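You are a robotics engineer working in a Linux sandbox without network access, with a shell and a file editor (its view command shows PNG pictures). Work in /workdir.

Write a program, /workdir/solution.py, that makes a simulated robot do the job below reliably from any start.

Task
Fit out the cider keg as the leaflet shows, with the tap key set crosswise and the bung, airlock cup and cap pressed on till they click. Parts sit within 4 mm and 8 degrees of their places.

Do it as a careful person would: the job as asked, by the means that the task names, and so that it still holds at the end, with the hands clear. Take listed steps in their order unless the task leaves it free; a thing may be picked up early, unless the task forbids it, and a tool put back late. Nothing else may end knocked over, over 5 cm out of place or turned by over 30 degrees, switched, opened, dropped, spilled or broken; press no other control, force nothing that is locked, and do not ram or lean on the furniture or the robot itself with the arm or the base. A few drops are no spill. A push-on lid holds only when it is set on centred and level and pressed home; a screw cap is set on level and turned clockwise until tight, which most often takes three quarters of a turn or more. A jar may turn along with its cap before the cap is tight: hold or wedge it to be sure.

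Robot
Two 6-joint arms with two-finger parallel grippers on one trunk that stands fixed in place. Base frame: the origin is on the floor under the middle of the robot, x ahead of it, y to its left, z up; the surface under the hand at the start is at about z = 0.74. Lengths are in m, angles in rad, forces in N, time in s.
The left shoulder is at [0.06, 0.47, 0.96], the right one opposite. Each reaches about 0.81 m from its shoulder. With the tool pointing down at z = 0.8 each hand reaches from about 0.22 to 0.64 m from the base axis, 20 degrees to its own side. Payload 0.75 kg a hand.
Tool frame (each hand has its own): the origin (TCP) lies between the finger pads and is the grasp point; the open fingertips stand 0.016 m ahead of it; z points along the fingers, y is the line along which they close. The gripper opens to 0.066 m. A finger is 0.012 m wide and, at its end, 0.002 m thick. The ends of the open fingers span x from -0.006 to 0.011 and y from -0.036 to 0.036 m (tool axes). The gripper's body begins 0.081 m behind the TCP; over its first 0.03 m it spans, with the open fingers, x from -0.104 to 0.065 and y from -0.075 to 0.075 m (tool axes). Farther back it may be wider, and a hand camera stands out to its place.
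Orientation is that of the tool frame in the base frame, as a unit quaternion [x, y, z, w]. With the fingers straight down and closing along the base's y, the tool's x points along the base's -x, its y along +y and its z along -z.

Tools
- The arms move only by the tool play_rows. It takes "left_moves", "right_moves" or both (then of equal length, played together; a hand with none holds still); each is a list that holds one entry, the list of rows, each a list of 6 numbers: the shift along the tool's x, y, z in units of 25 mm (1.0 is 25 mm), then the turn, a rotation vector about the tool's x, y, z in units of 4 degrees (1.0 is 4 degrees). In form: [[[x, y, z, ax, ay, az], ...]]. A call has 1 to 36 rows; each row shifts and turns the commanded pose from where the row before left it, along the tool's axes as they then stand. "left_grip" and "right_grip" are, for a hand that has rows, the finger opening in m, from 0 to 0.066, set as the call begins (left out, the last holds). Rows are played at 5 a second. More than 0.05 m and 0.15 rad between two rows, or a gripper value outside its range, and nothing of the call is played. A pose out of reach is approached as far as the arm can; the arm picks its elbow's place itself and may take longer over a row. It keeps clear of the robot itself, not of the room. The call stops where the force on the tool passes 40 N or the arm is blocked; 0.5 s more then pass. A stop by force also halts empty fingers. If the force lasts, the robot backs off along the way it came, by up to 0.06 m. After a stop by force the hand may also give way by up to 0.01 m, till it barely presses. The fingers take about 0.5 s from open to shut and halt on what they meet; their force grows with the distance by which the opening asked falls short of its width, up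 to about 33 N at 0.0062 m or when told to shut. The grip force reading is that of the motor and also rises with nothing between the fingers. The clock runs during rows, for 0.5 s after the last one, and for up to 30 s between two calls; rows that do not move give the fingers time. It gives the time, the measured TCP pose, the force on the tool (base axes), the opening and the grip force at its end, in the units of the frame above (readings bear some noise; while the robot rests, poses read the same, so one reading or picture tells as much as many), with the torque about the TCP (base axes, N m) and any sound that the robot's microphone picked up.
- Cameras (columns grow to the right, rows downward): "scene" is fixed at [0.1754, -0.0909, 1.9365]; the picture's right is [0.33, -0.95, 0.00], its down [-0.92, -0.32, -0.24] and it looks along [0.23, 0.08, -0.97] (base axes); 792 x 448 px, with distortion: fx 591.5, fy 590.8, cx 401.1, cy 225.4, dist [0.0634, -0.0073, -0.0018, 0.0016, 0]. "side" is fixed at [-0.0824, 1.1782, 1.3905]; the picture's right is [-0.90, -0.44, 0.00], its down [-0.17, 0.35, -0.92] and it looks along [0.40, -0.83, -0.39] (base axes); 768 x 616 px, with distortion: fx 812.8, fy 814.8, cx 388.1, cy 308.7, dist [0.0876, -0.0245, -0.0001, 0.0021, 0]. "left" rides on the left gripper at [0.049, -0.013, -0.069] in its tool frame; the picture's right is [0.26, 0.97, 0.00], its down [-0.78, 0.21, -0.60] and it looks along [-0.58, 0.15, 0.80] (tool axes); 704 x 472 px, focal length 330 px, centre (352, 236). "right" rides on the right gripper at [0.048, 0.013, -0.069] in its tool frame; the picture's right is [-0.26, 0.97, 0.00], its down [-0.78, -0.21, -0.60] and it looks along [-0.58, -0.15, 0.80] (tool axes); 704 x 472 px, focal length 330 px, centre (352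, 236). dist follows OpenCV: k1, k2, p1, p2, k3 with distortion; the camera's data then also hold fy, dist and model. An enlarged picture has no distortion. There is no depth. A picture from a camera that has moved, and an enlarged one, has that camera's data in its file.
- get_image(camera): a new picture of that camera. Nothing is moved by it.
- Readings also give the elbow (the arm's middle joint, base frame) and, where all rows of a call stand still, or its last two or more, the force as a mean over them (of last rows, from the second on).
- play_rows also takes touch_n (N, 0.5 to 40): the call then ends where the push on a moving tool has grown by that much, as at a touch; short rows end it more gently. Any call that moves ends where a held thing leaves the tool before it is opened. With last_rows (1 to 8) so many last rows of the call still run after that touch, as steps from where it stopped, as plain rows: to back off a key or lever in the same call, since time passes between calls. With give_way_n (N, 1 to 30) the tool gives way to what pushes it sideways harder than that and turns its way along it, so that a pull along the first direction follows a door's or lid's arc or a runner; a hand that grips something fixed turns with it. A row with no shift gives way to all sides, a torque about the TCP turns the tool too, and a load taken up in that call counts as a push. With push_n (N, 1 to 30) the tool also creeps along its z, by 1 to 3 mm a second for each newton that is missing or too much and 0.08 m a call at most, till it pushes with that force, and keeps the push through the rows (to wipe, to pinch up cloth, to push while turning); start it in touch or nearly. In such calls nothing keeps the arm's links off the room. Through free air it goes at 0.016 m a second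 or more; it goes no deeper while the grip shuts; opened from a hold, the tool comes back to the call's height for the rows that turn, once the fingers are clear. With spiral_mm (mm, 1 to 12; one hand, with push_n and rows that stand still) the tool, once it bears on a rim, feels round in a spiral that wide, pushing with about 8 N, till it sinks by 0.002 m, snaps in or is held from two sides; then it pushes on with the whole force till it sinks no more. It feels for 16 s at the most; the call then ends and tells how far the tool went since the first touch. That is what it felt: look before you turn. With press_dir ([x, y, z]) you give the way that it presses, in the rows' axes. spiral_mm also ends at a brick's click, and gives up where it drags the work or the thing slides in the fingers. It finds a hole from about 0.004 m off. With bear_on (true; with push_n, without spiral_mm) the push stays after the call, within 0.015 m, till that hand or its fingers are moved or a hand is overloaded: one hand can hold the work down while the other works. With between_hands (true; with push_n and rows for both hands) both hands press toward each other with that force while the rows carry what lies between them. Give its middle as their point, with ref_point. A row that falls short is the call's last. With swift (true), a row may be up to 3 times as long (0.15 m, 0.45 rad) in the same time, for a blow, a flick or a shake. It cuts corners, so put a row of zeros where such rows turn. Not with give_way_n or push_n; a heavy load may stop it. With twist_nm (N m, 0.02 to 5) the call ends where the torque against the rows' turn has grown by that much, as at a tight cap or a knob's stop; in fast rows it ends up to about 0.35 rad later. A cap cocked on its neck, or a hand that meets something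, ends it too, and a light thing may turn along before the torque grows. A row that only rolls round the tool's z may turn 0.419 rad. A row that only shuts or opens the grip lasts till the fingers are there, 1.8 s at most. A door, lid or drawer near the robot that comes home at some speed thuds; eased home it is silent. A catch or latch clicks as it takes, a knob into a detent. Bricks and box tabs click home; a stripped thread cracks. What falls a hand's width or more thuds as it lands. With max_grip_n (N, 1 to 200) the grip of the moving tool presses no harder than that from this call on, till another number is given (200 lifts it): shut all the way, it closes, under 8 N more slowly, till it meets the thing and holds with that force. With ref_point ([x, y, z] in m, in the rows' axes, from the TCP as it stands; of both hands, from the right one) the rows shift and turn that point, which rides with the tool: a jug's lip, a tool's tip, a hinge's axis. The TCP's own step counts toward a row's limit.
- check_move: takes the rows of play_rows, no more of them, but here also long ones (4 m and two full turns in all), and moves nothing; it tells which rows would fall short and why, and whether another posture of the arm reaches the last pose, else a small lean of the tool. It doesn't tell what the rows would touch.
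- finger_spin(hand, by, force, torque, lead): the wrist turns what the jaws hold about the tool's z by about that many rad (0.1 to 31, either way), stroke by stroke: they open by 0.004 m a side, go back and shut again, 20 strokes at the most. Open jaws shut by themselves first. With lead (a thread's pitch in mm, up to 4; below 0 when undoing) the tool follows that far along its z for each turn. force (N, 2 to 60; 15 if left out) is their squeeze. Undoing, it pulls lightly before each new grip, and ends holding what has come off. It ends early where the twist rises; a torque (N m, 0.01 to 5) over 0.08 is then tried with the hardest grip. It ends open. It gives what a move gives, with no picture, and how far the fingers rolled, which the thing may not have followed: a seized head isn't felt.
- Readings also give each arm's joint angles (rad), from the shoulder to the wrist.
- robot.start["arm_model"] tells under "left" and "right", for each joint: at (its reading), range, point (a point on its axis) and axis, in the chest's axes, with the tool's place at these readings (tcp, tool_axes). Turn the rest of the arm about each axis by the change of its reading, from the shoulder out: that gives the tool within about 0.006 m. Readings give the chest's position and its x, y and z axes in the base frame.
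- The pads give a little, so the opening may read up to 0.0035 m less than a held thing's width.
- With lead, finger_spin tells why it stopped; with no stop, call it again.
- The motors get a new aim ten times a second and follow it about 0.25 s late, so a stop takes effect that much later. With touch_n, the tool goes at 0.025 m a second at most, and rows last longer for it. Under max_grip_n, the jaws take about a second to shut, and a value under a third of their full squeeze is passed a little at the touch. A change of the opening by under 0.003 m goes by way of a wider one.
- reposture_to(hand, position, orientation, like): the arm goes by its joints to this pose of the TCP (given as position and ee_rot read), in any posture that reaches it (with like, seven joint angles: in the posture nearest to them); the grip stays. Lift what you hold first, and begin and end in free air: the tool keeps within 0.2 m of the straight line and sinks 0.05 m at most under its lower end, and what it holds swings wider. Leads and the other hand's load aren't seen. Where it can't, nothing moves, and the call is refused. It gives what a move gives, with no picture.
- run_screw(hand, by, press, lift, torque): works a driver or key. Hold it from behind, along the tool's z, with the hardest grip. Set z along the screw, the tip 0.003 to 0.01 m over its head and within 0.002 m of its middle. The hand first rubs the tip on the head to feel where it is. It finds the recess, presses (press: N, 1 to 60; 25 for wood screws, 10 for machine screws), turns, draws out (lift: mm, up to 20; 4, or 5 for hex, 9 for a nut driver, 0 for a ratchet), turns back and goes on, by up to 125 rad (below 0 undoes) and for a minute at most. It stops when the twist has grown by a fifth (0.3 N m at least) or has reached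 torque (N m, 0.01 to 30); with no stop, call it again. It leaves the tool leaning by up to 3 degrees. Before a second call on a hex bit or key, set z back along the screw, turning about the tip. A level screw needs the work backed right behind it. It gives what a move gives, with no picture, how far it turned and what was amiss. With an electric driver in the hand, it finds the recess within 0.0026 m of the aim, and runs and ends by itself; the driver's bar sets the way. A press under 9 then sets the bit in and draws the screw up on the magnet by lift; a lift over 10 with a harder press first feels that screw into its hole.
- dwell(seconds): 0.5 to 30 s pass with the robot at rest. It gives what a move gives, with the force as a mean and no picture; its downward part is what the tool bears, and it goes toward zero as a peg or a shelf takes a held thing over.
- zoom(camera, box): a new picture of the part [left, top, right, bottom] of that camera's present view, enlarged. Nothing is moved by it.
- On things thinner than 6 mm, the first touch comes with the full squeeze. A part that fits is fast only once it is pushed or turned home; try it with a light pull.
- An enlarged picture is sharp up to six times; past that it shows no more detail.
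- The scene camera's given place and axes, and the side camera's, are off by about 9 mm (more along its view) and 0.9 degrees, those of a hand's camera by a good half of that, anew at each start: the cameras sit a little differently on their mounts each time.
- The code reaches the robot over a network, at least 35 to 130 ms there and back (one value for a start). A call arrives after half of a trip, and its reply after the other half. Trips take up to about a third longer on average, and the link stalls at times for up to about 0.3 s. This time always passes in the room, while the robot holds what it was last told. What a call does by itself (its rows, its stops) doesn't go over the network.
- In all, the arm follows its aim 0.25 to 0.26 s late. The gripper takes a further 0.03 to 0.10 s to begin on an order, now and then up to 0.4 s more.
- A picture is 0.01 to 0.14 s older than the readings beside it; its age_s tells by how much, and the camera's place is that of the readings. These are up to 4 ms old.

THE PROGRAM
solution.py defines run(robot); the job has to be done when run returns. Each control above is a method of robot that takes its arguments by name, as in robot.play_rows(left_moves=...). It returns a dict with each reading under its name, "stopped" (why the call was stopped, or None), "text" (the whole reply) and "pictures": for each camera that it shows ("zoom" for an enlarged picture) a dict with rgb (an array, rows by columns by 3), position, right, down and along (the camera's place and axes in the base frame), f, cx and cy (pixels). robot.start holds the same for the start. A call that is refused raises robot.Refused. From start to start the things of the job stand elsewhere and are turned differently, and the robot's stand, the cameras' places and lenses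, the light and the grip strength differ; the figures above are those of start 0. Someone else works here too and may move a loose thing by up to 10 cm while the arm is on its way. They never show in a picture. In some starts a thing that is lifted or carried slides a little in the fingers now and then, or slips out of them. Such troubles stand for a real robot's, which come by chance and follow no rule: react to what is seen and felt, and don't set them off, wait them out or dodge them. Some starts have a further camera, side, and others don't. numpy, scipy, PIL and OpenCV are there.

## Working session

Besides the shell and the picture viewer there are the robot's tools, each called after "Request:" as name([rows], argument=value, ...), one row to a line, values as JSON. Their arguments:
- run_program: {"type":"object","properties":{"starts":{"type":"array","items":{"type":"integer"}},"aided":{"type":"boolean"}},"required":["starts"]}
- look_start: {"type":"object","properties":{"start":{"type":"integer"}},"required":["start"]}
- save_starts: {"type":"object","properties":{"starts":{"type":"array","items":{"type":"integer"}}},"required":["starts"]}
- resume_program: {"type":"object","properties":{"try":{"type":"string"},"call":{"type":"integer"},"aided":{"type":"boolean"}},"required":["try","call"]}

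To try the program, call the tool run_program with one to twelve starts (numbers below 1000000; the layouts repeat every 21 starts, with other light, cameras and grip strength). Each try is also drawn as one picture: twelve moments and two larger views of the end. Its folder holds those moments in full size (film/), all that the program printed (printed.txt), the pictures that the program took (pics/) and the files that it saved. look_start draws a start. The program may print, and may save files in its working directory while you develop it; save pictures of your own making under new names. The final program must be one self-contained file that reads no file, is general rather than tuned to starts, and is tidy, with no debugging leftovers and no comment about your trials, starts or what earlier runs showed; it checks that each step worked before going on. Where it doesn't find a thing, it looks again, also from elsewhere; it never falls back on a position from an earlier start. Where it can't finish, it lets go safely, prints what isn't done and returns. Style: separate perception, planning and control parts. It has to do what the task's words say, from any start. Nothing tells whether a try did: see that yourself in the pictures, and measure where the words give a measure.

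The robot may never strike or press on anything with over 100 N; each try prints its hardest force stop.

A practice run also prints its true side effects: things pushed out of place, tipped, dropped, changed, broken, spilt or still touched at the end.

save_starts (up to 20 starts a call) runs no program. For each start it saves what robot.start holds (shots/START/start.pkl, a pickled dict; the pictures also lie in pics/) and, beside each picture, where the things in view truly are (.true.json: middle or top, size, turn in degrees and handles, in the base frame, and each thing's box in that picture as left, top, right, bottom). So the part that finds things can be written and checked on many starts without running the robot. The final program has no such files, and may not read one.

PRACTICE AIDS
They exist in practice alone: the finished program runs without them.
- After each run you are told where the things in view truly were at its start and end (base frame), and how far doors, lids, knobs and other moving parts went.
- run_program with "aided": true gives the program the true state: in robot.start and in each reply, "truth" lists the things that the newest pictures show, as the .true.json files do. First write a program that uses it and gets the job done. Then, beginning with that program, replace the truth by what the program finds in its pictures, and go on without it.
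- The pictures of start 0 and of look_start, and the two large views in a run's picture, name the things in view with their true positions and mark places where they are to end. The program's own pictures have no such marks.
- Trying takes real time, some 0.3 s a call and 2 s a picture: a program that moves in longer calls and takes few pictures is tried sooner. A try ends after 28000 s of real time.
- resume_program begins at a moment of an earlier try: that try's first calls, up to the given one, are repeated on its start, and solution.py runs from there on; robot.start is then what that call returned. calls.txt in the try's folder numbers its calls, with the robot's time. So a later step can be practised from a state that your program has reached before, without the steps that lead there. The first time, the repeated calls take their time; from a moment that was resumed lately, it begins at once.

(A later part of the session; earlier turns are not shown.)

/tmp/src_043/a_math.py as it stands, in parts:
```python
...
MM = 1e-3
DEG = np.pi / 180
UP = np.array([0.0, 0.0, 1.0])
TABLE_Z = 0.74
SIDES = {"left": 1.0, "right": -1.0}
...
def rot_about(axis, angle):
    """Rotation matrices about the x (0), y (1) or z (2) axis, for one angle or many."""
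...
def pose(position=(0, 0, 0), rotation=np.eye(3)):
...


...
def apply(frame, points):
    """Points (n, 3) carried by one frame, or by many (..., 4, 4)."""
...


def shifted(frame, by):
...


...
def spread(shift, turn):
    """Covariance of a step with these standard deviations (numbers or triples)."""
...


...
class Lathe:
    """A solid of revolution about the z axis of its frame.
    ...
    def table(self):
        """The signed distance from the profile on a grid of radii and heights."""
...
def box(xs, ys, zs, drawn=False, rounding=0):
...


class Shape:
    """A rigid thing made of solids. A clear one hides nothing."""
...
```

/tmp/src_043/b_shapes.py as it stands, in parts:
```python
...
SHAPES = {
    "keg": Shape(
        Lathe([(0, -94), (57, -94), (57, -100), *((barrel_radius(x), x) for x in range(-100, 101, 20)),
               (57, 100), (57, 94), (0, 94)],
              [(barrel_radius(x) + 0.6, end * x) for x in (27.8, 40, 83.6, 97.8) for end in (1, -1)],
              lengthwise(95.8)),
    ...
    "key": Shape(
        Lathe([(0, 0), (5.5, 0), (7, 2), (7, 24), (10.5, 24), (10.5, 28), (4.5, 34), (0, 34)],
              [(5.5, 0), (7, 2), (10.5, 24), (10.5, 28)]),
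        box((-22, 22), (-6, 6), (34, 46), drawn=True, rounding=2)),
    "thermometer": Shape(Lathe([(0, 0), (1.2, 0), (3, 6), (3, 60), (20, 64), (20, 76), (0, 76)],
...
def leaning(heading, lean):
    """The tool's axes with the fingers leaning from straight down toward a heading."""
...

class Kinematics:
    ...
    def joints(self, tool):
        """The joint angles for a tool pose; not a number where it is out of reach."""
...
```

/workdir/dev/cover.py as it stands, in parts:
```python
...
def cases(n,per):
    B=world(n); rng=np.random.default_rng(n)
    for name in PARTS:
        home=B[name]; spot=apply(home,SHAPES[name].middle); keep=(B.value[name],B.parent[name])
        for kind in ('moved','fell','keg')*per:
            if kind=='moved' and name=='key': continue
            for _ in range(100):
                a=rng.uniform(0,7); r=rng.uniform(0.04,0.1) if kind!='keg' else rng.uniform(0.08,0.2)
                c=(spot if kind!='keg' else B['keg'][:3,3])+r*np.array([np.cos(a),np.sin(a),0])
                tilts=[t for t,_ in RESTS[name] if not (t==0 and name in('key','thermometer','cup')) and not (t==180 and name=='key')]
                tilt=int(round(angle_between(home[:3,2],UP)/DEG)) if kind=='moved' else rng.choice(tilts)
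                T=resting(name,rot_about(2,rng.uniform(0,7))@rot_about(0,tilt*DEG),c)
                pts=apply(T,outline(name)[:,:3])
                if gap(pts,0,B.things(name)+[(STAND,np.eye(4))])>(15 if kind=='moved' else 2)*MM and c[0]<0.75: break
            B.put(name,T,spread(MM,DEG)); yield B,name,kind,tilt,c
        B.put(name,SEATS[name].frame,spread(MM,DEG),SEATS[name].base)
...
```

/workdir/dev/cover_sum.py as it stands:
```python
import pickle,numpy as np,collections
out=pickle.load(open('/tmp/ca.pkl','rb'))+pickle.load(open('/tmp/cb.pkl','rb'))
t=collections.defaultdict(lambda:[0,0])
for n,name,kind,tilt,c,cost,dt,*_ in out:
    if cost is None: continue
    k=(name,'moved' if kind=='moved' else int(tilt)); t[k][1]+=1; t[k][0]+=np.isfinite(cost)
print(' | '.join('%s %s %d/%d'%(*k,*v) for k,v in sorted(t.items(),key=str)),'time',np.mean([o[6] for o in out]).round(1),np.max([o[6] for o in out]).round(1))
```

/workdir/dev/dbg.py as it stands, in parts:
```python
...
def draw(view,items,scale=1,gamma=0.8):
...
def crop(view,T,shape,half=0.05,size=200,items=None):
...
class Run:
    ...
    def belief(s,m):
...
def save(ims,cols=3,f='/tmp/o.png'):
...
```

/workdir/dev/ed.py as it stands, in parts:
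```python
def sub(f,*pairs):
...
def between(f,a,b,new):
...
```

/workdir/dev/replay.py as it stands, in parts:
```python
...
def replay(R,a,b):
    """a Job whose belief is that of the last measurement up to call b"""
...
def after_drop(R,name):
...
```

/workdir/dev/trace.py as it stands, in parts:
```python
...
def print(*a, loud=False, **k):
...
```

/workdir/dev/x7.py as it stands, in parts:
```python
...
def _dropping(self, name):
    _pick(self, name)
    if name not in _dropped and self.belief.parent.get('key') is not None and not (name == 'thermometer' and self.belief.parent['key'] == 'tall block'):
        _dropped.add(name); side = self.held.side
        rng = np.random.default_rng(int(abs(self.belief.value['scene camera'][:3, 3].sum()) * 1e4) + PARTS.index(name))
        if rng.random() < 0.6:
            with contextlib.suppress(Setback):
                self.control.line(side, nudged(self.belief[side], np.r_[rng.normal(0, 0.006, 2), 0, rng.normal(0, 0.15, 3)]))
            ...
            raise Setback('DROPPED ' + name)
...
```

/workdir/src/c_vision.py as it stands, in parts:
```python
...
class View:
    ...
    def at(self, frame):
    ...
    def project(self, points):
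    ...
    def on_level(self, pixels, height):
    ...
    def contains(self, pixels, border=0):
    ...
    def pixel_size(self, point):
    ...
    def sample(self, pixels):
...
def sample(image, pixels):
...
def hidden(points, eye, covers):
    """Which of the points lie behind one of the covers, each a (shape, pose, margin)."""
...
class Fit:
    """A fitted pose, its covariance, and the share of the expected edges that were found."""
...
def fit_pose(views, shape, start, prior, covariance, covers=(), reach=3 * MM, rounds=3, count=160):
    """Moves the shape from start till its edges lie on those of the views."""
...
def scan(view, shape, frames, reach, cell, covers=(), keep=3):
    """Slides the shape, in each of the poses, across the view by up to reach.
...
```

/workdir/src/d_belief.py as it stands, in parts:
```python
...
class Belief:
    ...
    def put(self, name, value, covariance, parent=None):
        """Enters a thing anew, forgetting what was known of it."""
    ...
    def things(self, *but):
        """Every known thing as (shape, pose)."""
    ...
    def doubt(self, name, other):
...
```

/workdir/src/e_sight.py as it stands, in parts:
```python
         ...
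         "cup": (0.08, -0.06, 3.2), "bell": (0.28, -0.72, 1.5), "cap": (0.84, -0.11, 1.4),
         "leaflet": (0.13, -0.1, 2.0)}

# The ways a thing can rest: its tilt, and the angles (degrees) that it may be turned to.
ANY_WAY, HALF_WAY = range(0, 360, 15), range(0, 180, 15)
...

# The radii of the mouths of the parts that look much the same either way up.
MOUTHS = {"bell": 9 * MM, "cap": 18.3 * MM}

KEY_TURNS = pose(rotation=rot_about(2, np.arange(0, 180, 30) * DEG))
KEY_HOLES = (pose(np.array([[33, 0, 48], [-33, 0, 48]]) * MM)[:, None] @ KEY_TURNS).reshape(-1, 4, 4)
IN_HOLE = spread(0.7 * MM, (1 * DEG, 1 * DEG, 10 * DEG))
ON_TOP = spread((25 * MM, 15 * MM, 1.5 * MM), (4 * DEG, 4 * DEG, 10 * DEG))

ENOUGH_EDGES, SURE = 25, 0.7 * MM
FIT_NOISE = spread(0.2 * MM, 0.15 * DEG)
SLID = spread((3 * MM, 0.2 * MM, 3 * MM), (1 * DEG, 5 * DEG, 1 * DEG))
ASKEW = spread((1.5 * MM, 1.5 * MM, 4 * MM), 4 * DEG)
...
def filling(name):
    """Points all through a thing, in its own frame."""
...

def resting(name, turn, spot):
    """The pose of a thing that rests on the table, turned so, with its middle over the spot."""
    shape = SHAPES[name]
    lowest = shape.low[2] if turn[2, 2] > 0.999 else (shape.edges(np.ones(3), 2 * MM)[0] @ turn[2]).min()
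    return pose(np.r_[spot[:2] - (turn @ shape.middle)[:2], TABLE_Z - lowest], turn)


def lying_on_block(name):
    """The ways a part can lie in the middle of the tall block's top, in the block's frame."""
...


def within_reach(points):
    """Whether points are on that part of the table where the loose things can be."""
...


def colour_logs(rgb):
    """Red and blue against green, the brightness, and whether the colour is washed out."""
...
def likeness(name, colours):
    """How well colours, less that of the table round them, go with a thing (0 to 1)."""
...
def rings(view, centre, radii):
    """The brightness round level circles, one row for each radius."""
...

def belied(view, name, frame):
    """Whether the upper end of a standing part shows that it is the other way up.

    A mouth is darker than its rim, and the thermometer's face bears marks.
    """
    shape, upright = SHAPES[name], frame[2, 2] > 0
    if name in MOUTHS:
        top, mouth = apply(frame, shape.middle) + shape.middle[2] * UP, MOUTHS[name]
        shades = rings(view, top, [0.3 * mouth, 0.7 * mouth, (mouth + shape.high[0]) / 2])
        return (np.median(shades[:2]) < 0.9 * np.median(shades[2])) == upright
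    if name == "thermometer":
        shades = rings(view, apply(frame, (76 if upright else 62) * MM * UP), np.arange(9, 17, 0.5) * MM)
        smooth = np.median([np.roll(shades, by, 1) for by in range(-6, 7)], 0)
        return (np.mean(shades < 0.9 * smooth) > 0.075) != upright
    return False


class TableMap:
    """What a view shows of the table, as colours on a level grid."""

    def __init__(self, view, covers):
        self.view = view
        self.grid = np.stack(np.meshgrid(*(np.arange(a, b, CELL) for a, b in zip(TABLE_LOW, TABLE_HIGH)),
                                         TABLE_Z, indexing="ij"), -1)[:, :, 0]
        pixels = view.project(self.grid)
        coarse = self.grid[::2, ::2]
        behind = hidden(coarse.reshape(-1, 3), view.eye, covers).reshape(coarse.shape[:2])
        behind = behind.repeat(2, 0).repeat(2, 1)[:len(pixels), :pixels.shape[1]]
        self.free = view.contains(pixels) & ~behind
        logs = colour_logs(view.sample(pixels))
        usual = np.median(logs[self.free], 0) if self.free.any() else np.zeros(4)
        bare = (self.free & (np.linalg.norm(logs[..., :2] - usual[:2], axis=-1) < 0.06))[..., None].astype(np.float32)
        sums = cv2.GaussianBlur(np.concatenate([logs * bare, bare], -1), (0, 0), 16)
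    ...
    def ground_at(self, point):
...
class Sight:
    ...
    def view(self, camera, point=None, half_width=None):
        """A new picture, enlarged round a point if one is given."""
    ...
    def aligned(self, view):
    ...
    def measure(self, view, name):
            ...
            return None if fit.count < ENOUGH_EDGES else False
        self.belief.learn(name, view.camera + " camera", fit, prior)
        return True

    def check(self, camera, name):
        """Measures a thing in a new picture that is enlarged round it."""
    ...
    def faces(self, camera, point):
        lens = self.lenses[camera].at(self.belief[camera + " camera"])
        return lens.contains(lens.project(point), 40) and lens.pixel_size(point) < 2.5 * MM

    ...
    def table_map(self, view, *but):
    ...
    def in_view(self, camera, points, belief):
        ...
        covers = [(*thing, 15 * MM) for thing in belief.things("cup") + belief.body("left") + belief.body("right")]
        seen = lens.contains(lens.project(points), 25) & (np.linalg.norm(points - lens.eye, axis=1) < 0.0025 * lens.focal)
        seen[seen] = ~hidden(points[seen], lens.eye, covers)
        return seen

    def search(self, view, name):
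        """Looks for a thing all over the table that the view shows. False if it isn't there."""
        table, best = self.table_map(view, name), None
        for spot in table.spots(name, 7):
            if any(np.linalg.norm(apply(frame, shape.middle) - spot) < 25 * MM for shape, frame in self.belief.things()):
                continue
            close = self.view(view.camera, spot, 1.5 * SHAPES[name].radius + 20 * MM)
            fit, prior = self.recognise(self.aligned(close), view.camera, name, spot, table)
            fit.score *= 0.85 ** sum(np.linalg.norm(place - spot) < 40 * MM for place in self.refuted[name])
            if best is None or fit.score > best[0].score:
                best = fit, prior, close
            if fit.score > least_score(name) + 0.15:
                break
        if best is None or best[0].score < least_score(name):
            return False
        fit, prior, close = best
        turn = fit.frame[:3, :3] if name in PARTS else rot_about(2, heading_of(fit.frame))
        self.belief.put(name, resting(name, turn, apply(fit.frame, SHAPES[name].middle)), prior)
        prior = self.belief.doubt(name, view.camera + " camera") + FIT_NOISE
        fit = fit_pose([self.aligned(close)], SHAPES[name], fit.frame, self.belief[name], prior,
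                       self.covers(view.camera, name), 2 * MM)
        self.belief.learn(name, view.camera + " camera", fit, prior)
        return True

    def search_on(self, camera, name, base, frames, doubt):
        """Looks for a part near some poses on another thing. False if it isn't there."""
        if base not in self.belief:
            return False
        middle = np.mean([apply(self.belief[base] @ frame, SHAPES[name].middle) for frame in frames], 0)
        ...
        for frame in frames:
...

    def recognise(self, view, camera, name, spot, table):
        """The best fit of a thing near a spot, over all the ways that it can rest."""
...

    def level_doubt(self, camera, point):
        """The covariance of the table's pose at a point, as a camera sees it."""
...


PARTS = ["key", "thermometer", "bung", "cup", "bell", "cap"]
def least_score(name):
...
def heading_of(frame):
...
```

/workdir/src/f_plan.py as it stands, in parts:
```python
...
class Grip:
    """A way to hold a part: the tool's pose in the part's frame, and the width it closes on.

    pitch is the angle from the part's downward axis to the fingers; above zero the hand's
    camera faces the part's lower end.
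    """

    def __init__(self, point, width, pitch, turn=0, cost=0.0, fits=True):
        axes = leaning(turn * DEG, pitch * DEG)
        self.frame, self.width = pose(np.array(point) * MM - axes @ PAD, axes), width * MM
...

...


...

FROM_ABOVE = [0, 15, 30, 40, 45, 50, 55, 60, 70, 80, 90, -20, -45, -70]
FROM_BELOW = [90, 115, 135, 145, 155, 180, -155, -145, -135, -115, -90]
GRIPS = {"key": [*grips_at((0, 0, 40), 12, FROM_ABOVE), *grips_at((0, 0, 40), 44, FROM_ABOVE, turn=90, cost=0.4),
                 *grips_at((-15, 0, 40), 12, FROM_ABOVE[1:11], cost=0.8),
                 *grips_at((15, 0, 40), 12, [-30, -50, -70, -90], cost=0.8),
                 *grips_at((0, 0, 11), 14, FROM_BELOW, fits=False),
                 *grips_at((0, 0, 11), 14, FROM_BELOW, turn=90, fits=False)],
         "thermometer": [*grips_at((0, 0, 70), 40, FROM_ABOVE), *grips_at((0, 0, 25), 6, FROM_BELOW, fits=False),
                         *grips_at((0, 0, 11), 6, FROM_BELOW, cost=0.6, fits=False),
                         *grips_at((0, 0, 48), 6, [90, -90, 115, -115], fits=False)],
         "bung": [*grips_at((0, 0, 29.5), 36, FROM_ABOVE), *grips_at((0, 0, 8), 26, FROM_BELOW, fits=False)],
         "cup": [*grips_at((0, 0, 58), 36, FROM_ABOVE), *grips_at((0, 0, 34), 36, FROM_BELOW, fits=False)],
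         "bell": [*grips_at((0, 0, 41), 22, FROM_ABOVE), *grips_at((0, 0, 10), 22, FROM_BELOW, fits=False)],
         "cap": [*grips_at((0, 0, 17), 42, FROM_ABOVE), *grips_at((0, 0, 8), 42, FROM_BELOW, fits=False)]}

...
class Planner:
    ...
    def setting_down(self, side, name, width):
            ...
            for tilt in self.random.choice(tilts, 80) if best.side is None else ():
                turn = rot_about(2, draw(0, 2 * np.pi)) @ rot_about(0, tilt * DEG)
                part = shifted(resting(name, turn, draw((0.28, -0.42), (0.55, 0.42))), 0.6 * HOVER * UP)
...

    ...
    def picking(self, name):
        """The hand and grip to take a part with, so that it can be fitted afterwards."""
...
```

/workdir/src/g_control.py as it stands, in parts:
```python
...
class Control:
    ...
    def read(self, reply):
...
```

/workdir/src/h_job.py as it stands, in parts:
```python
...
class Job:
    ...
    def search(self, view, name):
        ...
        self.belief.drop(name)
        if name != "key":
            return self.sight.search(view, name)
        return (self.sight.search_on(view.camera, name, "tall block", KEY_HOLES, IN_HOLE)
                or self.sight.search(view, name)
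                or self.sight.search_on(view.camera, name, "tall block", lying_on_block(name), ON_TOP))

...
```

```bash
cd /workdir; cat > /tmp/a.py <<'E'
exec(open('/workdir/dev/replay.py').read())
def key(p):
    r,hx,hy,z0,z1,tr,tz,pr,c0,c1,cr,nr=p
    return Shape(Lathe([(0,0),(tr,0),(pr,tz),(pr,c0),(cr,c0),(cr,c1),(nr,z0),(0,z0)],[(tr,0),(cr,c0),(cr,c1)]),box((-hx,hx),(-hy,hy),(z0,z1),drawn=True,rounding=r))
p=np.array([2.7,22,6,34,46,4.7,5,7,24,28,10.3,4.5])
K=key(p); SHAPES['key']=K
P={2:(0.628,0.165,0.825),3:(0.640,0.262,0.75),4:(0.536,0.133,0.830),6:(0.648,0.343,0.75),7:(0.604,0.290,0.825),10:(0.618,0.1,0.821),12:(0.619,0.198,0.755)}
D=[]
for s in (2,3,4,6,7,10,12):
    R=Run('047_start%d'%s); J=replay(R,*after_drop(R,'key')); B,S=J.belief,J.sight
    c=np.array(P[s]); v=S.aligned(S.view('scene',c,0.05)); best=[]
    for tilt,roll in [(80,0),(75,30),(75,-30),(66,60),(66,-60),(64,90)] if s!=4 else [(0,0),(20,0),(20,45),(20,90),(20,135)]:
        frames=[pose(c-t@K.middle,t) for t in [rot_about(2,h*DEG)@rot_about(0,tilt*DEG)@rot_about(2,roll*DEG) for h in range(0,360,15)]]
        for sc,st in scan(v,K,frames,0.025,0.7*MM):
            f=fit_pose([v],K,st,st,spread((.05,.05,.003),12*DEG),(),4*MM,4); best.append((f.score,f.frame,tilt,roll))
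    sc,F,t,r=max(best,key=lambda x:x[0]); D.append([v,F]); print(s,round(sc,2),t,r,apply(F,K.middle)*1e3,'tilt %.0f roll %.0f'%(np.arccos(F[2,2])/DEG,np.arctan2(F[2,0],F[2,1])/DEG))
def score(p,upd=False):
    K=key(p); out=[]
    for d in D:
        v,F=d; f=fit_pose([v],K,F,F,spread((.05,.05,.002),12*DEG),(),1.0*MM,2,300); out.append(f.score)
        if upd: d[1]=f.frame
    return np.mean(out)
best=score(p,True)
for step in (0.5,0.3,0.2):
    for i in range(len(p)):
        for sg in (1,-1):
            while True:
                q=p.copy(); q[i]+=sg*step; sc=score(q)
                if sc>best+0.002: best,p=sc,q
                else: break
    best=score(p,True); print(round(best,3),p)
pickle.dump(D,open('/tmp/keyD.pkl','wb'))
save([crop(v,F,key(p),0.035,360) for v,F in D],4)
E
python /tmp/a.py
```

```text
2 0.32 66 -60 [627.34 154.92 824.73] tilt 61 roll -62
3 0.64 75 -30 [655.89 251.59 752.3 ] tilt 79 roll -13
4 0.76 0 0 [516.52 143.73 827.37] tilt 2 roll -176
6 0.65 80 0 [649.02 344.2  746.62] tilt 91 roll -1
7 0.47 64 90 [598.2  293.73 826.93] tilt 59 roll 89
10 0.79 80 0 [620.83 101.64 812.51] tilt 102 roll -10
12 0.68 64 90 [618.25 197.8  755.01] tilt 62 roll 91
0.627 [ 2.2 22.   6.  34.  46.   5.2  5.   7.  24.  28.  10.3  4.5]
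0.63 [ 2.2 22.   6.  34.  46.   5.2  4.7  7.  24.  28.  10.3  4.5]
0.633 [ 2.2 22.   6.2 34.  46.   5.2  4.7  7.  24.  28.  10.3  4.5]
```

View /tmp/o.png

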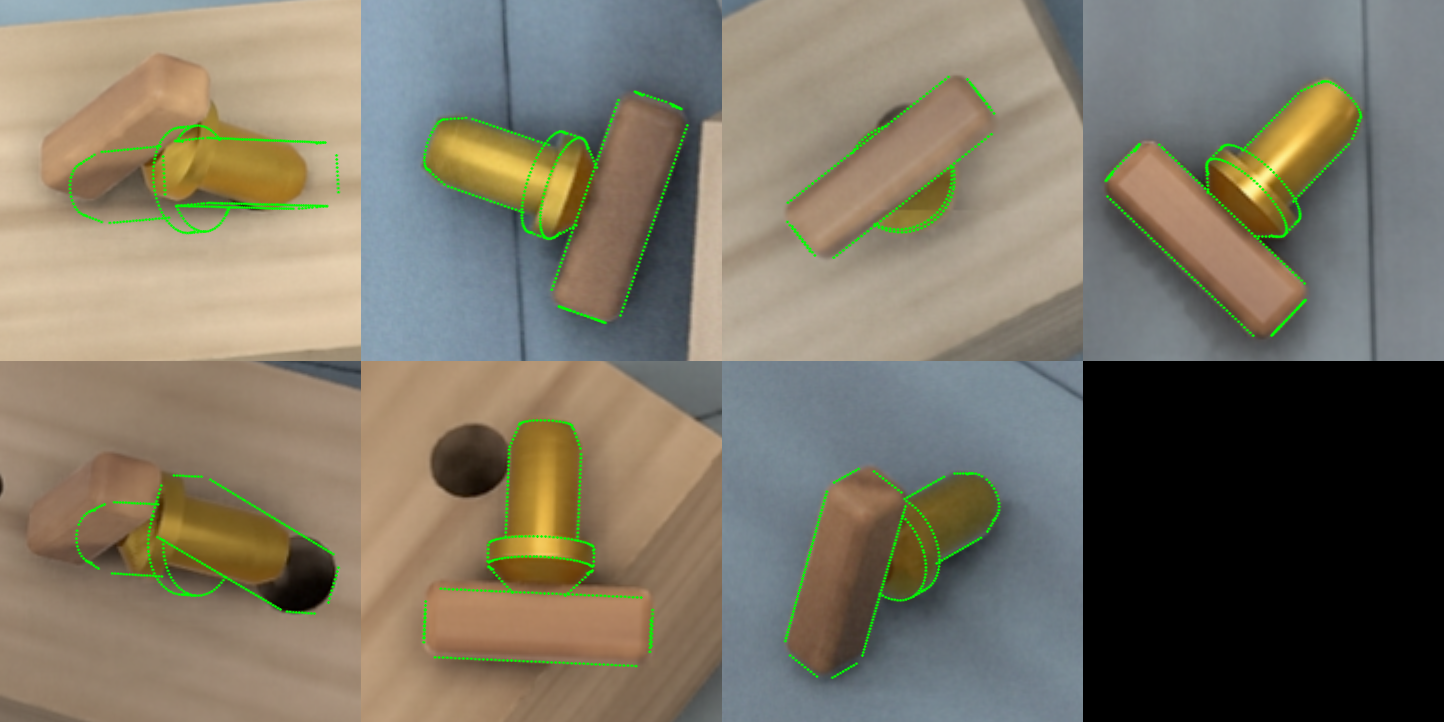

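```bash
cd /workdir; cat > /tmp/a.py <<'E'
exec(open('/workdir/dev/replay.py').read())
def key(p):
    r,hx,hy,z0,z1,tr,tz,pr,c0,c1,cr,nr=p
    return Shape(Lathe([(0,0),(tr,0),(pr,tz),(pr,c0),(cr,c0),(cr,c1),(nr,z0),(0,z0)],[(tr,0),(cr,c0),(cr,c1)]),box((-hx,hx),(-hy,hy),(z0,z1),drawn=True,rounding=r))
p=np.array([2.2,22,6,34,46,5,4.7,7,25.7,29,10.2,4.5])
K=key(p); SHAPES['key']=K
P={2:(0.632,0.165,0.825),3:(0.650,0.255,0.75),4:(0.52,0.14,0.830),6:(0.648,0.343,0.75),7:(0.606,0.303,0.825),10:(0.618,0.1,0.821),12:(0.619,0.198,0.755)}
D=[]; F=filling('key'); plug=F[:,2]<0.030
for s in (2,3,4,6,7,10,12):
    R=Run('047_start%d'%s); J=replay(R,*after_drop(R,'key')); B,S=J.belief,J.sight
    c=np.array(P[s]); v=S.aligned(S.view('scene',c,0.05)); best=[]; table=S.table_map(S.view('scene'),'key'); g=table.ground_at(c)
    for tilt,roll in [(81,0),(102,0),(70,45),(70,-45),(60,90)] if s!=4 else [(0,0),(20,0),(20,45),(20,90),(20,135)]:
        frames=[pose(c-t@K.middle,t) for t in [rot_about(2,h*DEG)@rot_about(0,tilt*DEG)@rot_about(2,roll*DEG) for h in range(0,360,15)]]
        for sc,st in scan(v,K,frames,0.025,0.7*MM,keep=10):
            f=fit_pose([v],K,st,st,spread((.05,.05,.0025),10*DEG),(),4*MM,4)
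            col=colour_logs(v.sample(v.project(apply(f.frame,F))[None]))[0]-g
            best.append((f.score*np.mean((col[:,1]<-0.62)==plug)**2,f.score,f.frame,tilt,roll,col,sc))
    tot,sc,Fr,t,r,col,ss=max(best,key=lambda x:x[0]); D.append([v,Fr]); print(s,round(tot,2),round(sc,2),t,r,'rank',sum(b[6]>ss for b in best if b[3:5]==(t,r)),apply(Fr,K.middle)*1e3,'tilt %.0f roll %.0f'%(np.arccos(Fr[2,2])/DEG,np.arctan2(Fr[2,0],Fr[2,1])/DEG),np.median(col[plug],0),np.median(col[~plug],0))
def score(p,upd=False):
    K=key(p); out=[]
    for d in D:
        v,F=d; f=fit_pose([v],K,F,F,spread((.05,.05,.002),12*DEG),(),1.0*MM,2,300); out.append(f.score)
        if upd: d[1]=f.frame
    return np.mean(out)
best=score(p,True)
for step in (0.5,0.3,0.2):
    for i in range(len(p)):
        for sg in (1,-1):
            while True:
                q=p.copy(); q[i]+=sg*step; sc=score(q)
                if sc>best+0.002: best,p=sc,q
                else: break
    best=score(p,True); print(round(best,3),p)
save([crop(v,F,key(p),0.035,300) for v,F in D],4)
E
python /tmp/a.py
```

```text
2 0.53 0.62 60 90 rank 7 [633.37 153.92 826.15] tilt 52 roll 88 [ 0.44 -1.06 -0.51  0.  ] [ 0.45 -0.41 -0.17  0.  ]
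3 0.6 0.68 70 -45 rank 3 [658.45 252.71 742.41] tilt 93 roll -28 [ 0.37 -1.02 -0.2   0.  ] [ 0.43 -0.34 -0.3   0.  ]
4 0.44 0.78 20 135 rank 4 [515.73 143.67 830.03] tilt 3 roll -160 [ 0.42 -0.4  -0.19  0.  ] [ 0.42 -0.34  0.02  0.  ]
6 0.67 0.75 81 0 rank 0 [649.46 344.76 744.88] tilt 93 roll -1 [ 0.35 -1.02 -0.23  0.  ] [ 0.37 -0.29  0.01  0.  ]
7 0.59 0.65 60 90 rank 1 [601.8  296.78 822.14] tilt 60 roll 90 [ 0.42 -1.08 -0.47  0.  ] [ 0.43 -0.38 -0.07  0.  ]
10 0.65 0.7 81 0 rank 0 [620.05 101.26 815.72] tilt 94 roll -10 [ 0.4  -1.07 -0.38  0.  ] [ 0.42 -0.36  0.    0.  ]
12 0.51 0.69 60 90 rank 1 [618.87 198.14 754.13] tilt 60 roll 89 [ 0.36 -0.91 -0.69  0.  ] [ 0.46 -0.39 -0.45  0.  ]
0.728 [ 2.2 22.   6.  34.  47.   5.   4.7  7.  25.2 29.5 10.2  4.5]
0.75 [ 2.5 22.   6.  34.  47.   4.1  4.7  7.  25.2 29.5 10.5  4.2]
0.764 [ 2.5 21.8  6.  33.8 47.   4.1  4.7  7.  25.4 29.5 10.5  4.2]
```

View /tmp/o.png

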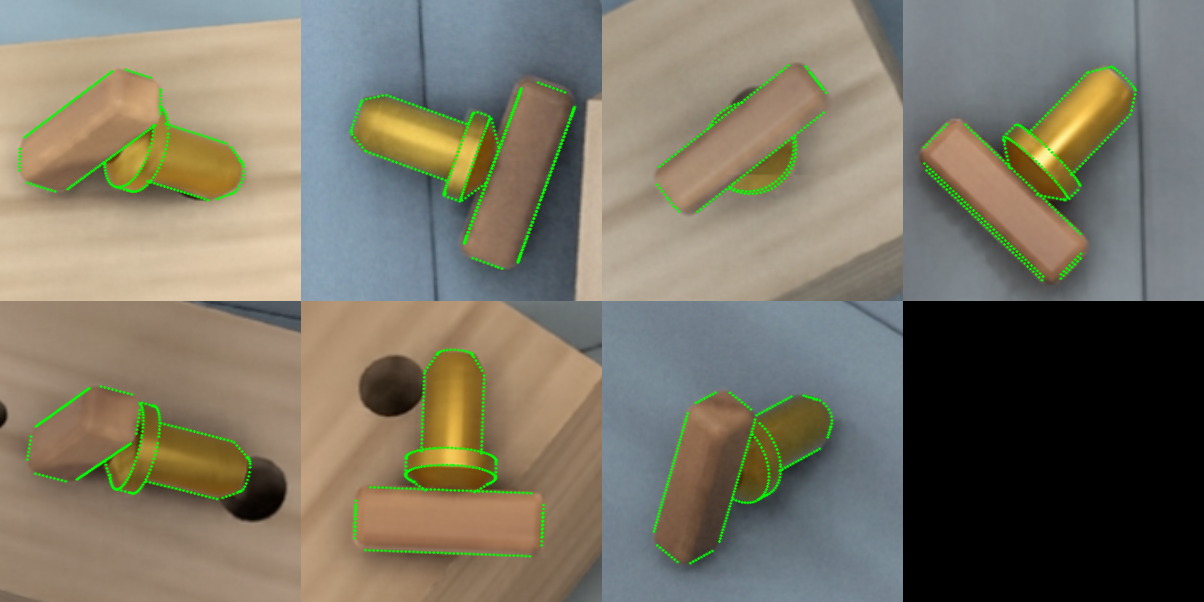

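```bash
cd /workdir; cp -r src /tmp/src_048; cat dev/ed.py; cat > /tmp/e.py <<'E'
exec(open('/workdir/dev/ed.py').read())
sub('b_shapes.py',('''        Lathe([(0, 0), (5.5, 0), (7, 2), (7, 24), (10.5, 24), (10.5, 28), (4.5, 34), (0, 34)],
              [(5.5, 0), (7, 2), (10.5, 24), (10.5, 28)]),
        box((-22, 22), (-6, 6), (34, 46), drawn=True, rounding=2)),''','''        Lathe([(0, 0), (4.3, 0), (7, 4.7), (7, 25.2), (10.4, 25.2), (10.4, 29.2), (4.3, 34), (0, 34)],
              [(4.3, 0), (10.4, 25.2), (10.4, 29.2)]),
        box((-22, 22), (-6, 6), (34, 46), drawn=True, rounding=2.2)),'''))
between('e_sight.py','# The ways a thing can rest','# The radii of the mouths','''
def turns_of(tilt, headings=(0,), roll=0):
    """Rotations that roll a thing about its axis, tilt it, and turn it to each heading (all in degrees)."""
    return rot_about(2, np.array(headings) * DEG) @ rot_about(0, tilt * DEG) @ rot_about(2, roll * DEG)


# The ways a thing can rest.
ANY_WAY, HALF_WAY = range(0, 360, 15), range(0, 180, 15)
STANDING = [turns_of(0), turns_of(180)]
RESTS = {"keg": [turns_of(0, range(0, 360, 10))], "tall block": [turns_of(0, range(0, 180, 8))],
         "low block": [turns_of(0, range(0, 90, 10))], "leaflet": [turns_of(0, range(-126, -50, 4))],
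         "key": [turns_of(0, HALF_WAY), turns_of(180, HALF_WAY), turns_of(84, ANY_WAY), turns_of(60, ANY_WAY, 90)],
         "thermometer": [*STANDING, turns_of(74, ANY_WAY)],
         "bung": [*STANDING, turns_of(66, ANY_WAY), turns_of(90, ANY_WAY)],
         **{name: [*STANDING, turns_of(90, ANY_WAY)] for name in ("cup", "bell", "cap")}}

''')
sub('e_sight.py',
('''KEY_TURNS = pose(rotation=rot_about(2, np.arange(0, 180, 30) * DEG))''','''KEY_TURNS = pose(rotation=turns_of(0, range(0, 180, 30)))'''),
('''ON_TOP = spread((25 * MM, 15 * MM, 1.5 * MM), (4 * DEG, 4 * DEG, 10 * DEG))
''','''ON_BLOCK = np.array([(x, y, 72) for x in (33, -33) for y in (15, -15)]) * MM
'''),
('''def resting(name, turn, spot):
    """The pose of a thing that rests on the table, turned so, with its middle over the spot."""''','''def resting(name, turn, spot, level=TABLE_Z):
    """The pose of a thing that rests on a level, turned so, with its middle over the spot."""'''),
('TABLE_Z - lowest','level - lowest'))
between('e_sight.py','def lying_on_block','def within_reach','')
between('e_sight.py','def belied','class TableMap','''def belied(view, name, frame):
    """Whether the upper end of a standing part shows that it is the other way up.

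    A mouth is darker than its rim, and the thermometer's face bears marks.
    """
    shape, upright = SHAPES[name], frame[2, 2] > 0
    if name in MOUTHS:
        top, mouth = apply(frame, shape.middle) + shape.middle[2] * UP, MOUTHS[name]
        shades = rings(view, top, [0.3 * mouth, 0.7 * mouth, (mouth + shape.high[0]) / 2])
        return (np.median(shades[:2]) < 0.9 * np.median(shades[2])) == upright
    if name == "thermometer":
        shades = rings(view, apply(frame, (76 if upright else 62) * MM * UP), np.arange(9, 17, 0.5) * MM)
        smooth = np.median([np.roll(shades, by, 1) for by in range(-6, 7)], 0)
        return (np.mean(shades < 0.9 * smooth) > 0.075) != upright
    return False


def colouring(view, name, frame, covers, ground):
    """How well the colours within a thing's outline go with it (0 to 1). The key's plug is of brass."""
    inside = apply(frame, filling(name))
    inside = inside[~hidden(inside, view.eye, covers) & view.contains(view.project(inside))]
    if len(inside) < 60:
        return 0.0
    colours = colour_logs(view.sample(view.project(inside)[None]))[0] - ground
    share = min(1, likeness(name, colours).mean() / 0.3)
    if name == "key":
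        wooden = hidden(inside, view.eye, [(Shape(SHAPES[name].solids[1]), frame, 0)])
        share *= min(1, np.mean((colours[:, 1] > BRASS) == wooden) / 0.85) ** 2
    return share


''')
sub('e_sight.py',('''         "leaflet": (0.13, -0.1, 2.0)}
''','''         "leaflet": (0.13, -0.1, 2.0)}
BRASS = -0.62
'''))
between('e_sight.py','    def search(self, view, name):','    def search_on','''    def search(self, view, name):
        """Looks for a thing all over the table, and for the key also on its block. False if it isn't there."""
        shape, table, best = SHAPES[name], self.table_map(view, name), None
        spots = [(spot, TABLE_Z) for spot in table.spots(name, 7) if not any(
            np.linalg.norm(apply(frame, known.middle) - spot) < 25 * MM for known, frame in self.belief.things())]
        if name == "key" and "tall block" in self.belief:
            spots += [(point + 12 * MM * UP, point[2]) for point in apply(self.belief["tall block"], ON_BLOCK)
                      if self.faces(view.camera, point)]
        for spot, level in spots:
            close = self.view(view.camera, spot, 1.5 * shape.radius + 20 * MM)
            fit, prior = self.recognise(self.aligned(close), view.camera, name, spot, level, table.ground_at(spot))
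            fit.score *= 0.85 ** sum(np.linalg.norm(place - spot) < 40 * MM for place in self.refuted[name])
            if best is None or fit.score > best[0].score:
                best = fit, prior, close, level
            if fit.score > least_score(name) + 0.15:
                break
        if best is None or best[0].score < least_score(name):
            return False
        fit, prior, close, level = best
        turn = fit.frame[:3, :3] if name in PARTS else rot_about(2, heading_of(fit.frame))
        self.belief.put(name, resting(name, turn, apply(fit.frame, shape.middle), level), prior)
        prior = self.belief.doubt(name, view.camera + " camera") + FIT_NOISE
        fit = fit_pose([self.aligned(close)], shape, fit.frame, self.belief[name], prior,
                       self.covers(view.camera, name), 2 * MM)
        self.learn(view, name, fit, prior)
        return True

''')
between('e_sight.py','    def recognise(','    def level_doubt','''    def recognise(self, view, camera, name, spot, level, ground):
        """The best fit of a thing near a spot, over all the ways that it can rest, and its prior covariance."""
        shape, covers = SHAPES[name], self.covers(camera, name)
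        cell, best = max(shape.radius / 45, 0.7 * MM), (Fit(None, None, 0.0, 0), None)
        for turns in RESTS[name]:
            frames = [resting(name, turn, spot, level) for turn in turns]
            upright, standing = turns[0, 2, 2] > 0.99, abs(turns[0, 2, 2]) > 0.99 
            height, sway = (2.5 * MM, (2 if standing else 7) * DEG) if name in PARTS else (0.3 * MM, 0.1 * DEG)
            height += 5 * MM * (name == "thermometer" and upright)
            usual = name == "thermometer" or (not standing if name == "key" else upright)
            rest = spread((50 * MM, 50 * MM, height), (sway, sway, 10 * DEG))
            slack = rest + self.level_doubt(camera, spot)
            for _, start in scan(view, shape, frames, 0.6 * shape.radius + 10 * MM, cell, covers, 3 + 6 * (name == "key")):
                turn = min(turns, key=lambda turn: -np.sum(turn * start[:3, :3]))
                middle = view.on_level(view.project(apply(start, shape.middle)), apply(frames[0], shape.middle)[2])
                expected = resting(name, turn, middle, level)
                fit = fit_pose([view], shape, expected, expected, slack, covers, 6 * cell, 4)
                fit.score *= colouring(view, name, fit.frame, covers, ground) * min(1, fit.count / 40)
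                fit.score *= (1 if usual else 0.9) * (0.7 if standing and belied(view, name, fit.frame) else 1)
                if fit.score > best[0].score:
                    best = fit, rest
        return best

'''.replace('0.99 \n','0.99\n'))
sub('e_sight.py',('''        self.belief.learn(name, view.camera + " camera", fit, prior)
        return True

    def check(''','''        self.learn(view, name, fit, prior)
        return True

    def learn(self, view, name, fit, prior):
        """Takes in a fit. From afar a part's distance is unsure, but it can't be sunk in the table."""
        self.belief.learn(name, view.camera + " camera", fit, prior)
        if name in PARTS and self.belief.parent[name] is None and view.camera == "scene":
            frame, eye = self.belief[name], self.aligned(view).eye
            sunk = resting(name, frame[:3, :3], frame[:3, 3])[2, 3] - frame[2, 3]
            way = eye - apply(frame, SHAPES[name].middle)
            self.belief.value[name] = shifted(frame, max(sunk - 1 * MM, 0) * way / way[2])

    def check('''))
sub('h_job.py',('''        return (self.sight.search_on(view.camera, name, "tall block", KEY_HOLES, IN_HOLE)
                or self.sight.search(view, name)
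                or self.sight.search_on(view.camera, name, "tall block", lying_on_block(name), ON_TOP))''','''        return (self.sight.search_on(view.camera, name, "tall block", KEY_HOLES, IN_HOLE)
                or self.sight.search_on(view.camera, name, "tall block", shifted(KEY_HOLES, 12 * MM * UP), ASKEW + IN_HOLE)
                or self.sight.search(view, name))'''))
sub('f_plan.py',('''    camera faces the part's lower end.
    """

    def __init__(self, point, width, pitch, turn=0, cost=0.0, fits=True):
        axes = leaning(turn * DEG, pitch * DEG)''','''    camera faces the part's lower end. With a roll, the fingers close along the part's axis.
    """

    def __init__(self, point, width, pitch, turn=0, roll=0, cost=0.0, fits=True):
        axes = leaning(turn * DEG, pitch * DEG) @ rot_about(2, roll * DEG)'''),
('''

FROM_ABOVE =''','''

def endwise(point, width, turns=(0,)):
    return [Grip(point, width, 90, turn, roll, cost=1.5, fits=False) for turn in turns for roll in (90, -90)]


FROM_ABOVE ='''),
('''FROM_BELOW, turn=90, fits=False)],''','''FROM_BELOW, turn=90, fits=False),
                 *endwise((-18, 0, 40), 12, (0, 40, -40, 65, -65, 90, -90))],'''),
('''[90, -90, 115, -115], fits=False)],''','''[90, -90, 115, -115], fits=False), *endwise((-14, 0, 69.5), 13)],'''),
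('''26, FROM_BELOW, fits=False)],''','''26, FROM_BELOW, fits=False),
                  *endwise((-3, 0, 15), 30)],'''),
('''22, FROM_BELOW, fits=False)],''','''22, FROM_BELOW, fits=False),
                  *endwise((-7, 0, 22.5), 45)],'''),
('''42, FROM_BELOW, fits=False)]}''','''42, FROM_BELOW, fits=False),
                 *endwise((-17, 0, 13.5), 27)]}'''),
('''rot_about(2, draw(0, 2 * np.pi)) @ rot_about(0, tilt * DEG)''','''turns_of(tilt, draw(0, 360))'''))
E
python /tmp/e.py && cat > /tmp/a.py <<'E'
exec(open('/workdir/dev/replay.py').read())
for s in (2,3,4,6,7,10,12):
    R=Run('047_start%d'%s); J=replay(R,*after_drop(R,'key')); B,S=J.belief,J.sight
    t=time.time(); ok=J.search(S.view('scene'),'key'); t=time.time()-t
    for h in SIDES: B.joints[h]=B.arms[h].joints(pose((0.25,0.62*SIDES[h],1.08),leaning(0.6*SIDES[h],0)))-B.value[h]
    F=ok and B['key']; c=ok and J.planner.picking('key')
    print(s,ok,ok and (B.parent['key'],apply(F,SHAPES['key'].middle)*1e3,'tilt %.0f roll %.0f'%(np.arccos(F[2,2])/DEG,np.arctan2(F[2,0],F[2,1])/DEG),c.side,round(c.cost,1),c.grip and GRIPS['key'].index(c.grip)),'%.0fs'%t)
E
python /tmp/a.py
```

```text
def sub(f,*pairs):
    p='/workdir/'+(f if '/' in f else 'src/'+f); s=open(p).read()
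    for a,b in pairs:
        assert s.count(a)==1,(f,s.count(a),a); s=s.replace(a,b)
    open(p,'w').write(s)
def between(f,a,b,new):
    p='/workdir/'+(f if '/' in f else 'src/'+f); s=open(p).read(); i=s.index(a); j=s.index(b,i) if b else len(s)
    open(p,'w').write(s[:i]+new+s[j:])
2 True (None, array([631.66, 152.44, 829.86]), 'tilt 52 roll 87', 'left', np.float64(16.9), 1) 10s
3 True (None, array([656.19, 251.71, 751.32]), 'tilt 97 roll -3', None, inf, None) 5s
4 True ('tall block', array([521.37, 142.49, 821.31]), 'tilt 10 roll -153', 'left', np.float64(10.7), 30) 3s
6 True (None, array([648.32, 343.13, 750.58]), 'tilt 100 roll -6', None, inf, None) 5s
7 False False 3s
10 False False 8s
12 True (None, array([618.84, 197.68, 754.98]), 'tilt 61 roll 89', 'left', np.float64(3.4), 30) 6s
```

```bash
cd /workdir; cat > /tmp/a.py <<'E'
exec(open('/workdir/dev/replay.py').read())
ims=[]
for s in (7,10,4):
    R=Run('047_start%d'%s); J=replay(R,*after_drop(R,'key')); B,S=J.belief,J.sight
    old=colouring; log=[]; oldf=fit_pose
    def fit_pose(v,*a,**k):
        f=oldf(v,*a,**k); log.append([f.score,f.frame,v[0],0]); return f
    def colouring(*a):
        log[-1][3]=old(*a); return log[-1][3]
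    ok=J.search(S.view('scene'),'key'); colouring=old; fit_pose=oldf
    top=sorted(log,key=lambda x:-x[0])[:6]
    print(s,ok,len(log),'tall block' in B,[(round(a,2),round(d,2)) for a,b,c,d in top])
    ims+=[crop(c,b,SHAPES['key'],0.045,200) for a,b,c,d in top]
save(ims,6)
E
python /tmp/a.py
```

```text
7 False 99 True [(np.float64(0.38), 0), (np.float64(0.38), 0), (np.float64(0.37), 0), (np.float64(0.37), 0), (np.float64(0.37), 0), (np.float64(0.36), 0)]
10 False 175 True [(np.float64(0.53), np.float64(0.48)), (np.float64(0.53), np.float64(0.48)), (np.float64(0.47), np.float64(0.01)), (np.float64(0.46), np.float64(0.0)), (np.float64(0.46), np.float64(0.11)), (np.float64(0.46), np.float64(0.13))]
4 True 104 True [(np.float64(0.53), 0), (np.float64(0.53), 0), (np.float64(0.48), 0), (np.float64(0.43), 0), (np.float64(0.43), 0), (np.float64(0.43), 0)]
```

View /tmp/o.png

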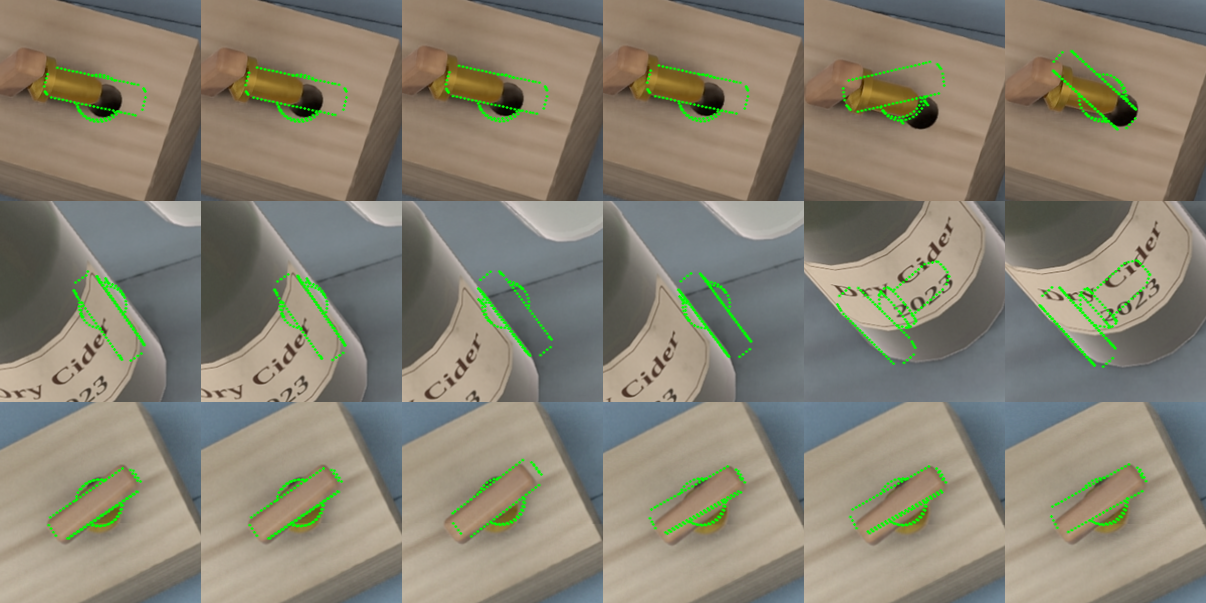

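```bash
cd /workdir; cat > /tmp/a.py <<'E'
exec(open('/workdir/dev/replay.py').read())
for s in (7,10):
    R=Run('047_start%d'%s); J=replay(R,*after_drop(R,'key')); B,S=J.belief,J.sight
    lens=S.lenses['scene'].at(B['scene camera']); P=apply(B['tall block'],ON_BLOCK); print(lens.project(P),lens.pixel_size(P[0]),lens.focal,lens.size)
E
python /tmp/a.py; grep -n "faces" src/*.py
```

```text
[[307.46 129.76]
 [311.19 118.67]
 [332.49 137.27]
 [336.15 126.13]] 0.0025101575340563337 453.3 [792 447]
[[270.46 213.18]
 [261.61 206.98]
 [286.56 194.24]
 [277.76 188.18]] 0.0026022205353526473 594.8 [792 447]
src/e_sight.py:250:    def faces(self, camera, point):
src/e_sight.py:268:            if wanted and self.faces(camera, middle):
src/e_sight.py:316:                      if self.faces(view.camera, point)]
src/f_plan.py:32:    camera faces the part's lower end. With a roll, the fingers close along the part's axis.
```

```bash
cd /workdir; cat > /tmp/e.py <<'E'
exec(open('/workdir/dev/ed.py').read())
sub('e_sight.py',('lens.pixel_size(point) < 2.5 * MM','lens.pixel_size(point) < COARSEST[camera]'),
('''        seen = lens.contains(lens.project(points), 25) & (np.linalg.norm(points - lens.eye, axis=1) < 0.0025 * lens.focal)
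''','''        near = np.linalg.norm(points - lens.eye, axis=1) < COARSEST[camera] * lens.focal
        seen = near & lens.contains(lens.project(points), 25)
'''),
('''ENOUGH_EDGES, SURE = 25, 0.7 * MM
''','''COARSEST = {"scene": 4 * MM, "left": 2.5 * MM, "right": 2.5 * MM}
ENOUGH_EDGES, SURE = 25, 0.7 * MM
'''))
sub('h_job.py',('''        if name != "key":
            return self.sight.search(view, name)
        return (self.sight.search_on(view.camera, name, "tall block", KEY_HOLES, IN_HOLE)
                or self.sight.search_on(view.camera, name, "tall block", shifted(KEY_HOLES, 12 * MM * UP), ASKEW + IN_HOLE)
                or self.sight.search(view, name))''','''        if name == "key":
            heights, doubt = ((0, 8, 16), IN_HOLE + ASKEW) if name in self.taken else ((0,), IN_HOLE)
            holes = np.vstack([shifted(KEY_HOLES, height * MM * UP) for height in heights])
            if self.sight.search_on(view.camera, name, "tall block", holes, doubt):
                return True
        return self.sight.search(view, name)'''))
E
python /tmp/e.py && cat > /tmp/a.py <<'E'
exec(open('/workdir/dev/replay.py').read())
for s in (2,3,4,6,7,10,12):
    R=Run('047_start%d'%s); J=replay(R,*after_drop(R,'key')); B,S=J.belief,J.sight; J.taken.add('key')
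    t=time.time(); ok=J.search(S.view('scene'),'key'); t=time.time()-t
    for h in SIDES: B.joints[h]=B.arms[h].joints(pose((0.25,0.62*SIDES[h],1.08),leaning(0.6*SIDES[h],0)))-B.value[h]
    F=ok and B['key']; c=ok and J.planner.picking('key')
    print(s,ok,ok and (B.parent['key'],apply(F,SHAPES['key'].middle)*1e3,'tilt %.0f roll %.0f'%(np.arccos(F[2,2])/DEG,np.arctan2(F[2,0],F[2,1])/DEG),c.side,round(c.cost,1),c.grip and GRIPS['key'].index(c.grip)),'%.0fs'%t)
E
python /tmp/a.py
sed -i 's/tilts=\[t for t,_ in RESTS\[name\] if not (t==0 and name in(.key.,.thermometer.,.cup.)) and not (t==180 and name==.key.)\]/rests=[r[0] for r in RESTS[name] if not (r[0,2,2]>0.99 and name in("key","thermometer","cup")) and not (r[0,2,2]<-0.99 and name=="key")]/; s/tilt=int(round(angle_between(home\[:3,2\],UP)\/DEG)) if kind==.moved. else rng.choice(tilts)/turn=home[:3,:3] if kind=="moved" else rests[rng.integers(len(rests))]; tilt=int(round(angle_between(turn[:,2],UP)\/DEG))/; s/rot_about(2,rng.uniform(0,7))@rot_about(0,tilt\*DEG)/rot_about(2,rng.uniform(0,7))@turn/' dev/cover.py; grep -n "rests\|turn" dev/cover.py | cut -c1-200; ls /tmp/world*.pkl | wc -l
```

```text
2 True (None, array([631.66, 152.44, 829.86]), 'tilt 52 roll 87', 'left', np.float64(16.9), 1) 11s
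3 True (None, array([656.19, 251.71, 751.32]), 'tilt 97 roll -3', None, inf, None) 7s
4 True ('tall block', array([522.81, 143.62, 810.67]), 'tilt 10 roll -143', 'left', np.float64(11.6), 30) 4s
6 True (None, array([648.32, 343.13, 750.58]), 'tilt 100 roll -6', None, inf, None) 6s
7 True (None, array([600.53, 295.53, 826.69]), 'tilt 60 roll 90', 'left', np.float64(3.0), 30) 12s
10 True (None, array([616.97, 100.96, 822.39]), 'tilt 100 roll 3', 'left', np.float64(7.6), 22) 16s
12 True (None, array([618.84, 197.68, 754.98]), 'tilt 61 roll 89', 'left', np.float64(3.4), 30) 7s
7:    return B
17:                rests=[r[0] for r in RESTS[name] if not (r[0,2,2]>0.99 and name in("key","thermometer","cup")) and not (r[0,2,2]<-0.99 and name=="key")]
18:                turn=home[:3,:3] if kind=="moved" else rests[rng.integers(len(rests))]; tilt=int(round(angle_between(turn[:,2],UP)/DEG))
19:                T=resting(name,rot_about(2,rng.uniform(0,7))@turn,c)
26:    if min(map(min, P.prospects(name, 0).values())) > HAND_OVER_COST: return None
27:    return P.picking(name).cost
21
```

```bash
cd /workdir; (python dev/cover.py "range(0,21,2)" /tmp/ca.pkl & python dev/cover.py "range(1,21,2)" /tmp/cb.pkl; wait) 2>&1 | tail -5; python dev/cover_sum.py
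```

```text
bell moved 20/21 | bell 0 17/17 | bell 180 10/11 | bell 90 12/14 | bung moved 21/21 | bung 0 13/13 | bung 180 10/12 | bung 66 10/11 | bung 90 5/6 | cap moved 21/21 | cap 0 14/17 | cap 180 9/10 | cap 90 13/15 | cup moved 21/21 | cup 180 25/25 | cup 90 14/17 | key 60 13/20 | key 84 6/16 | thermometer moved 20/21 | thermometer 180 23/24 | thermometer 74 15/18 time 0.7 6.2
```

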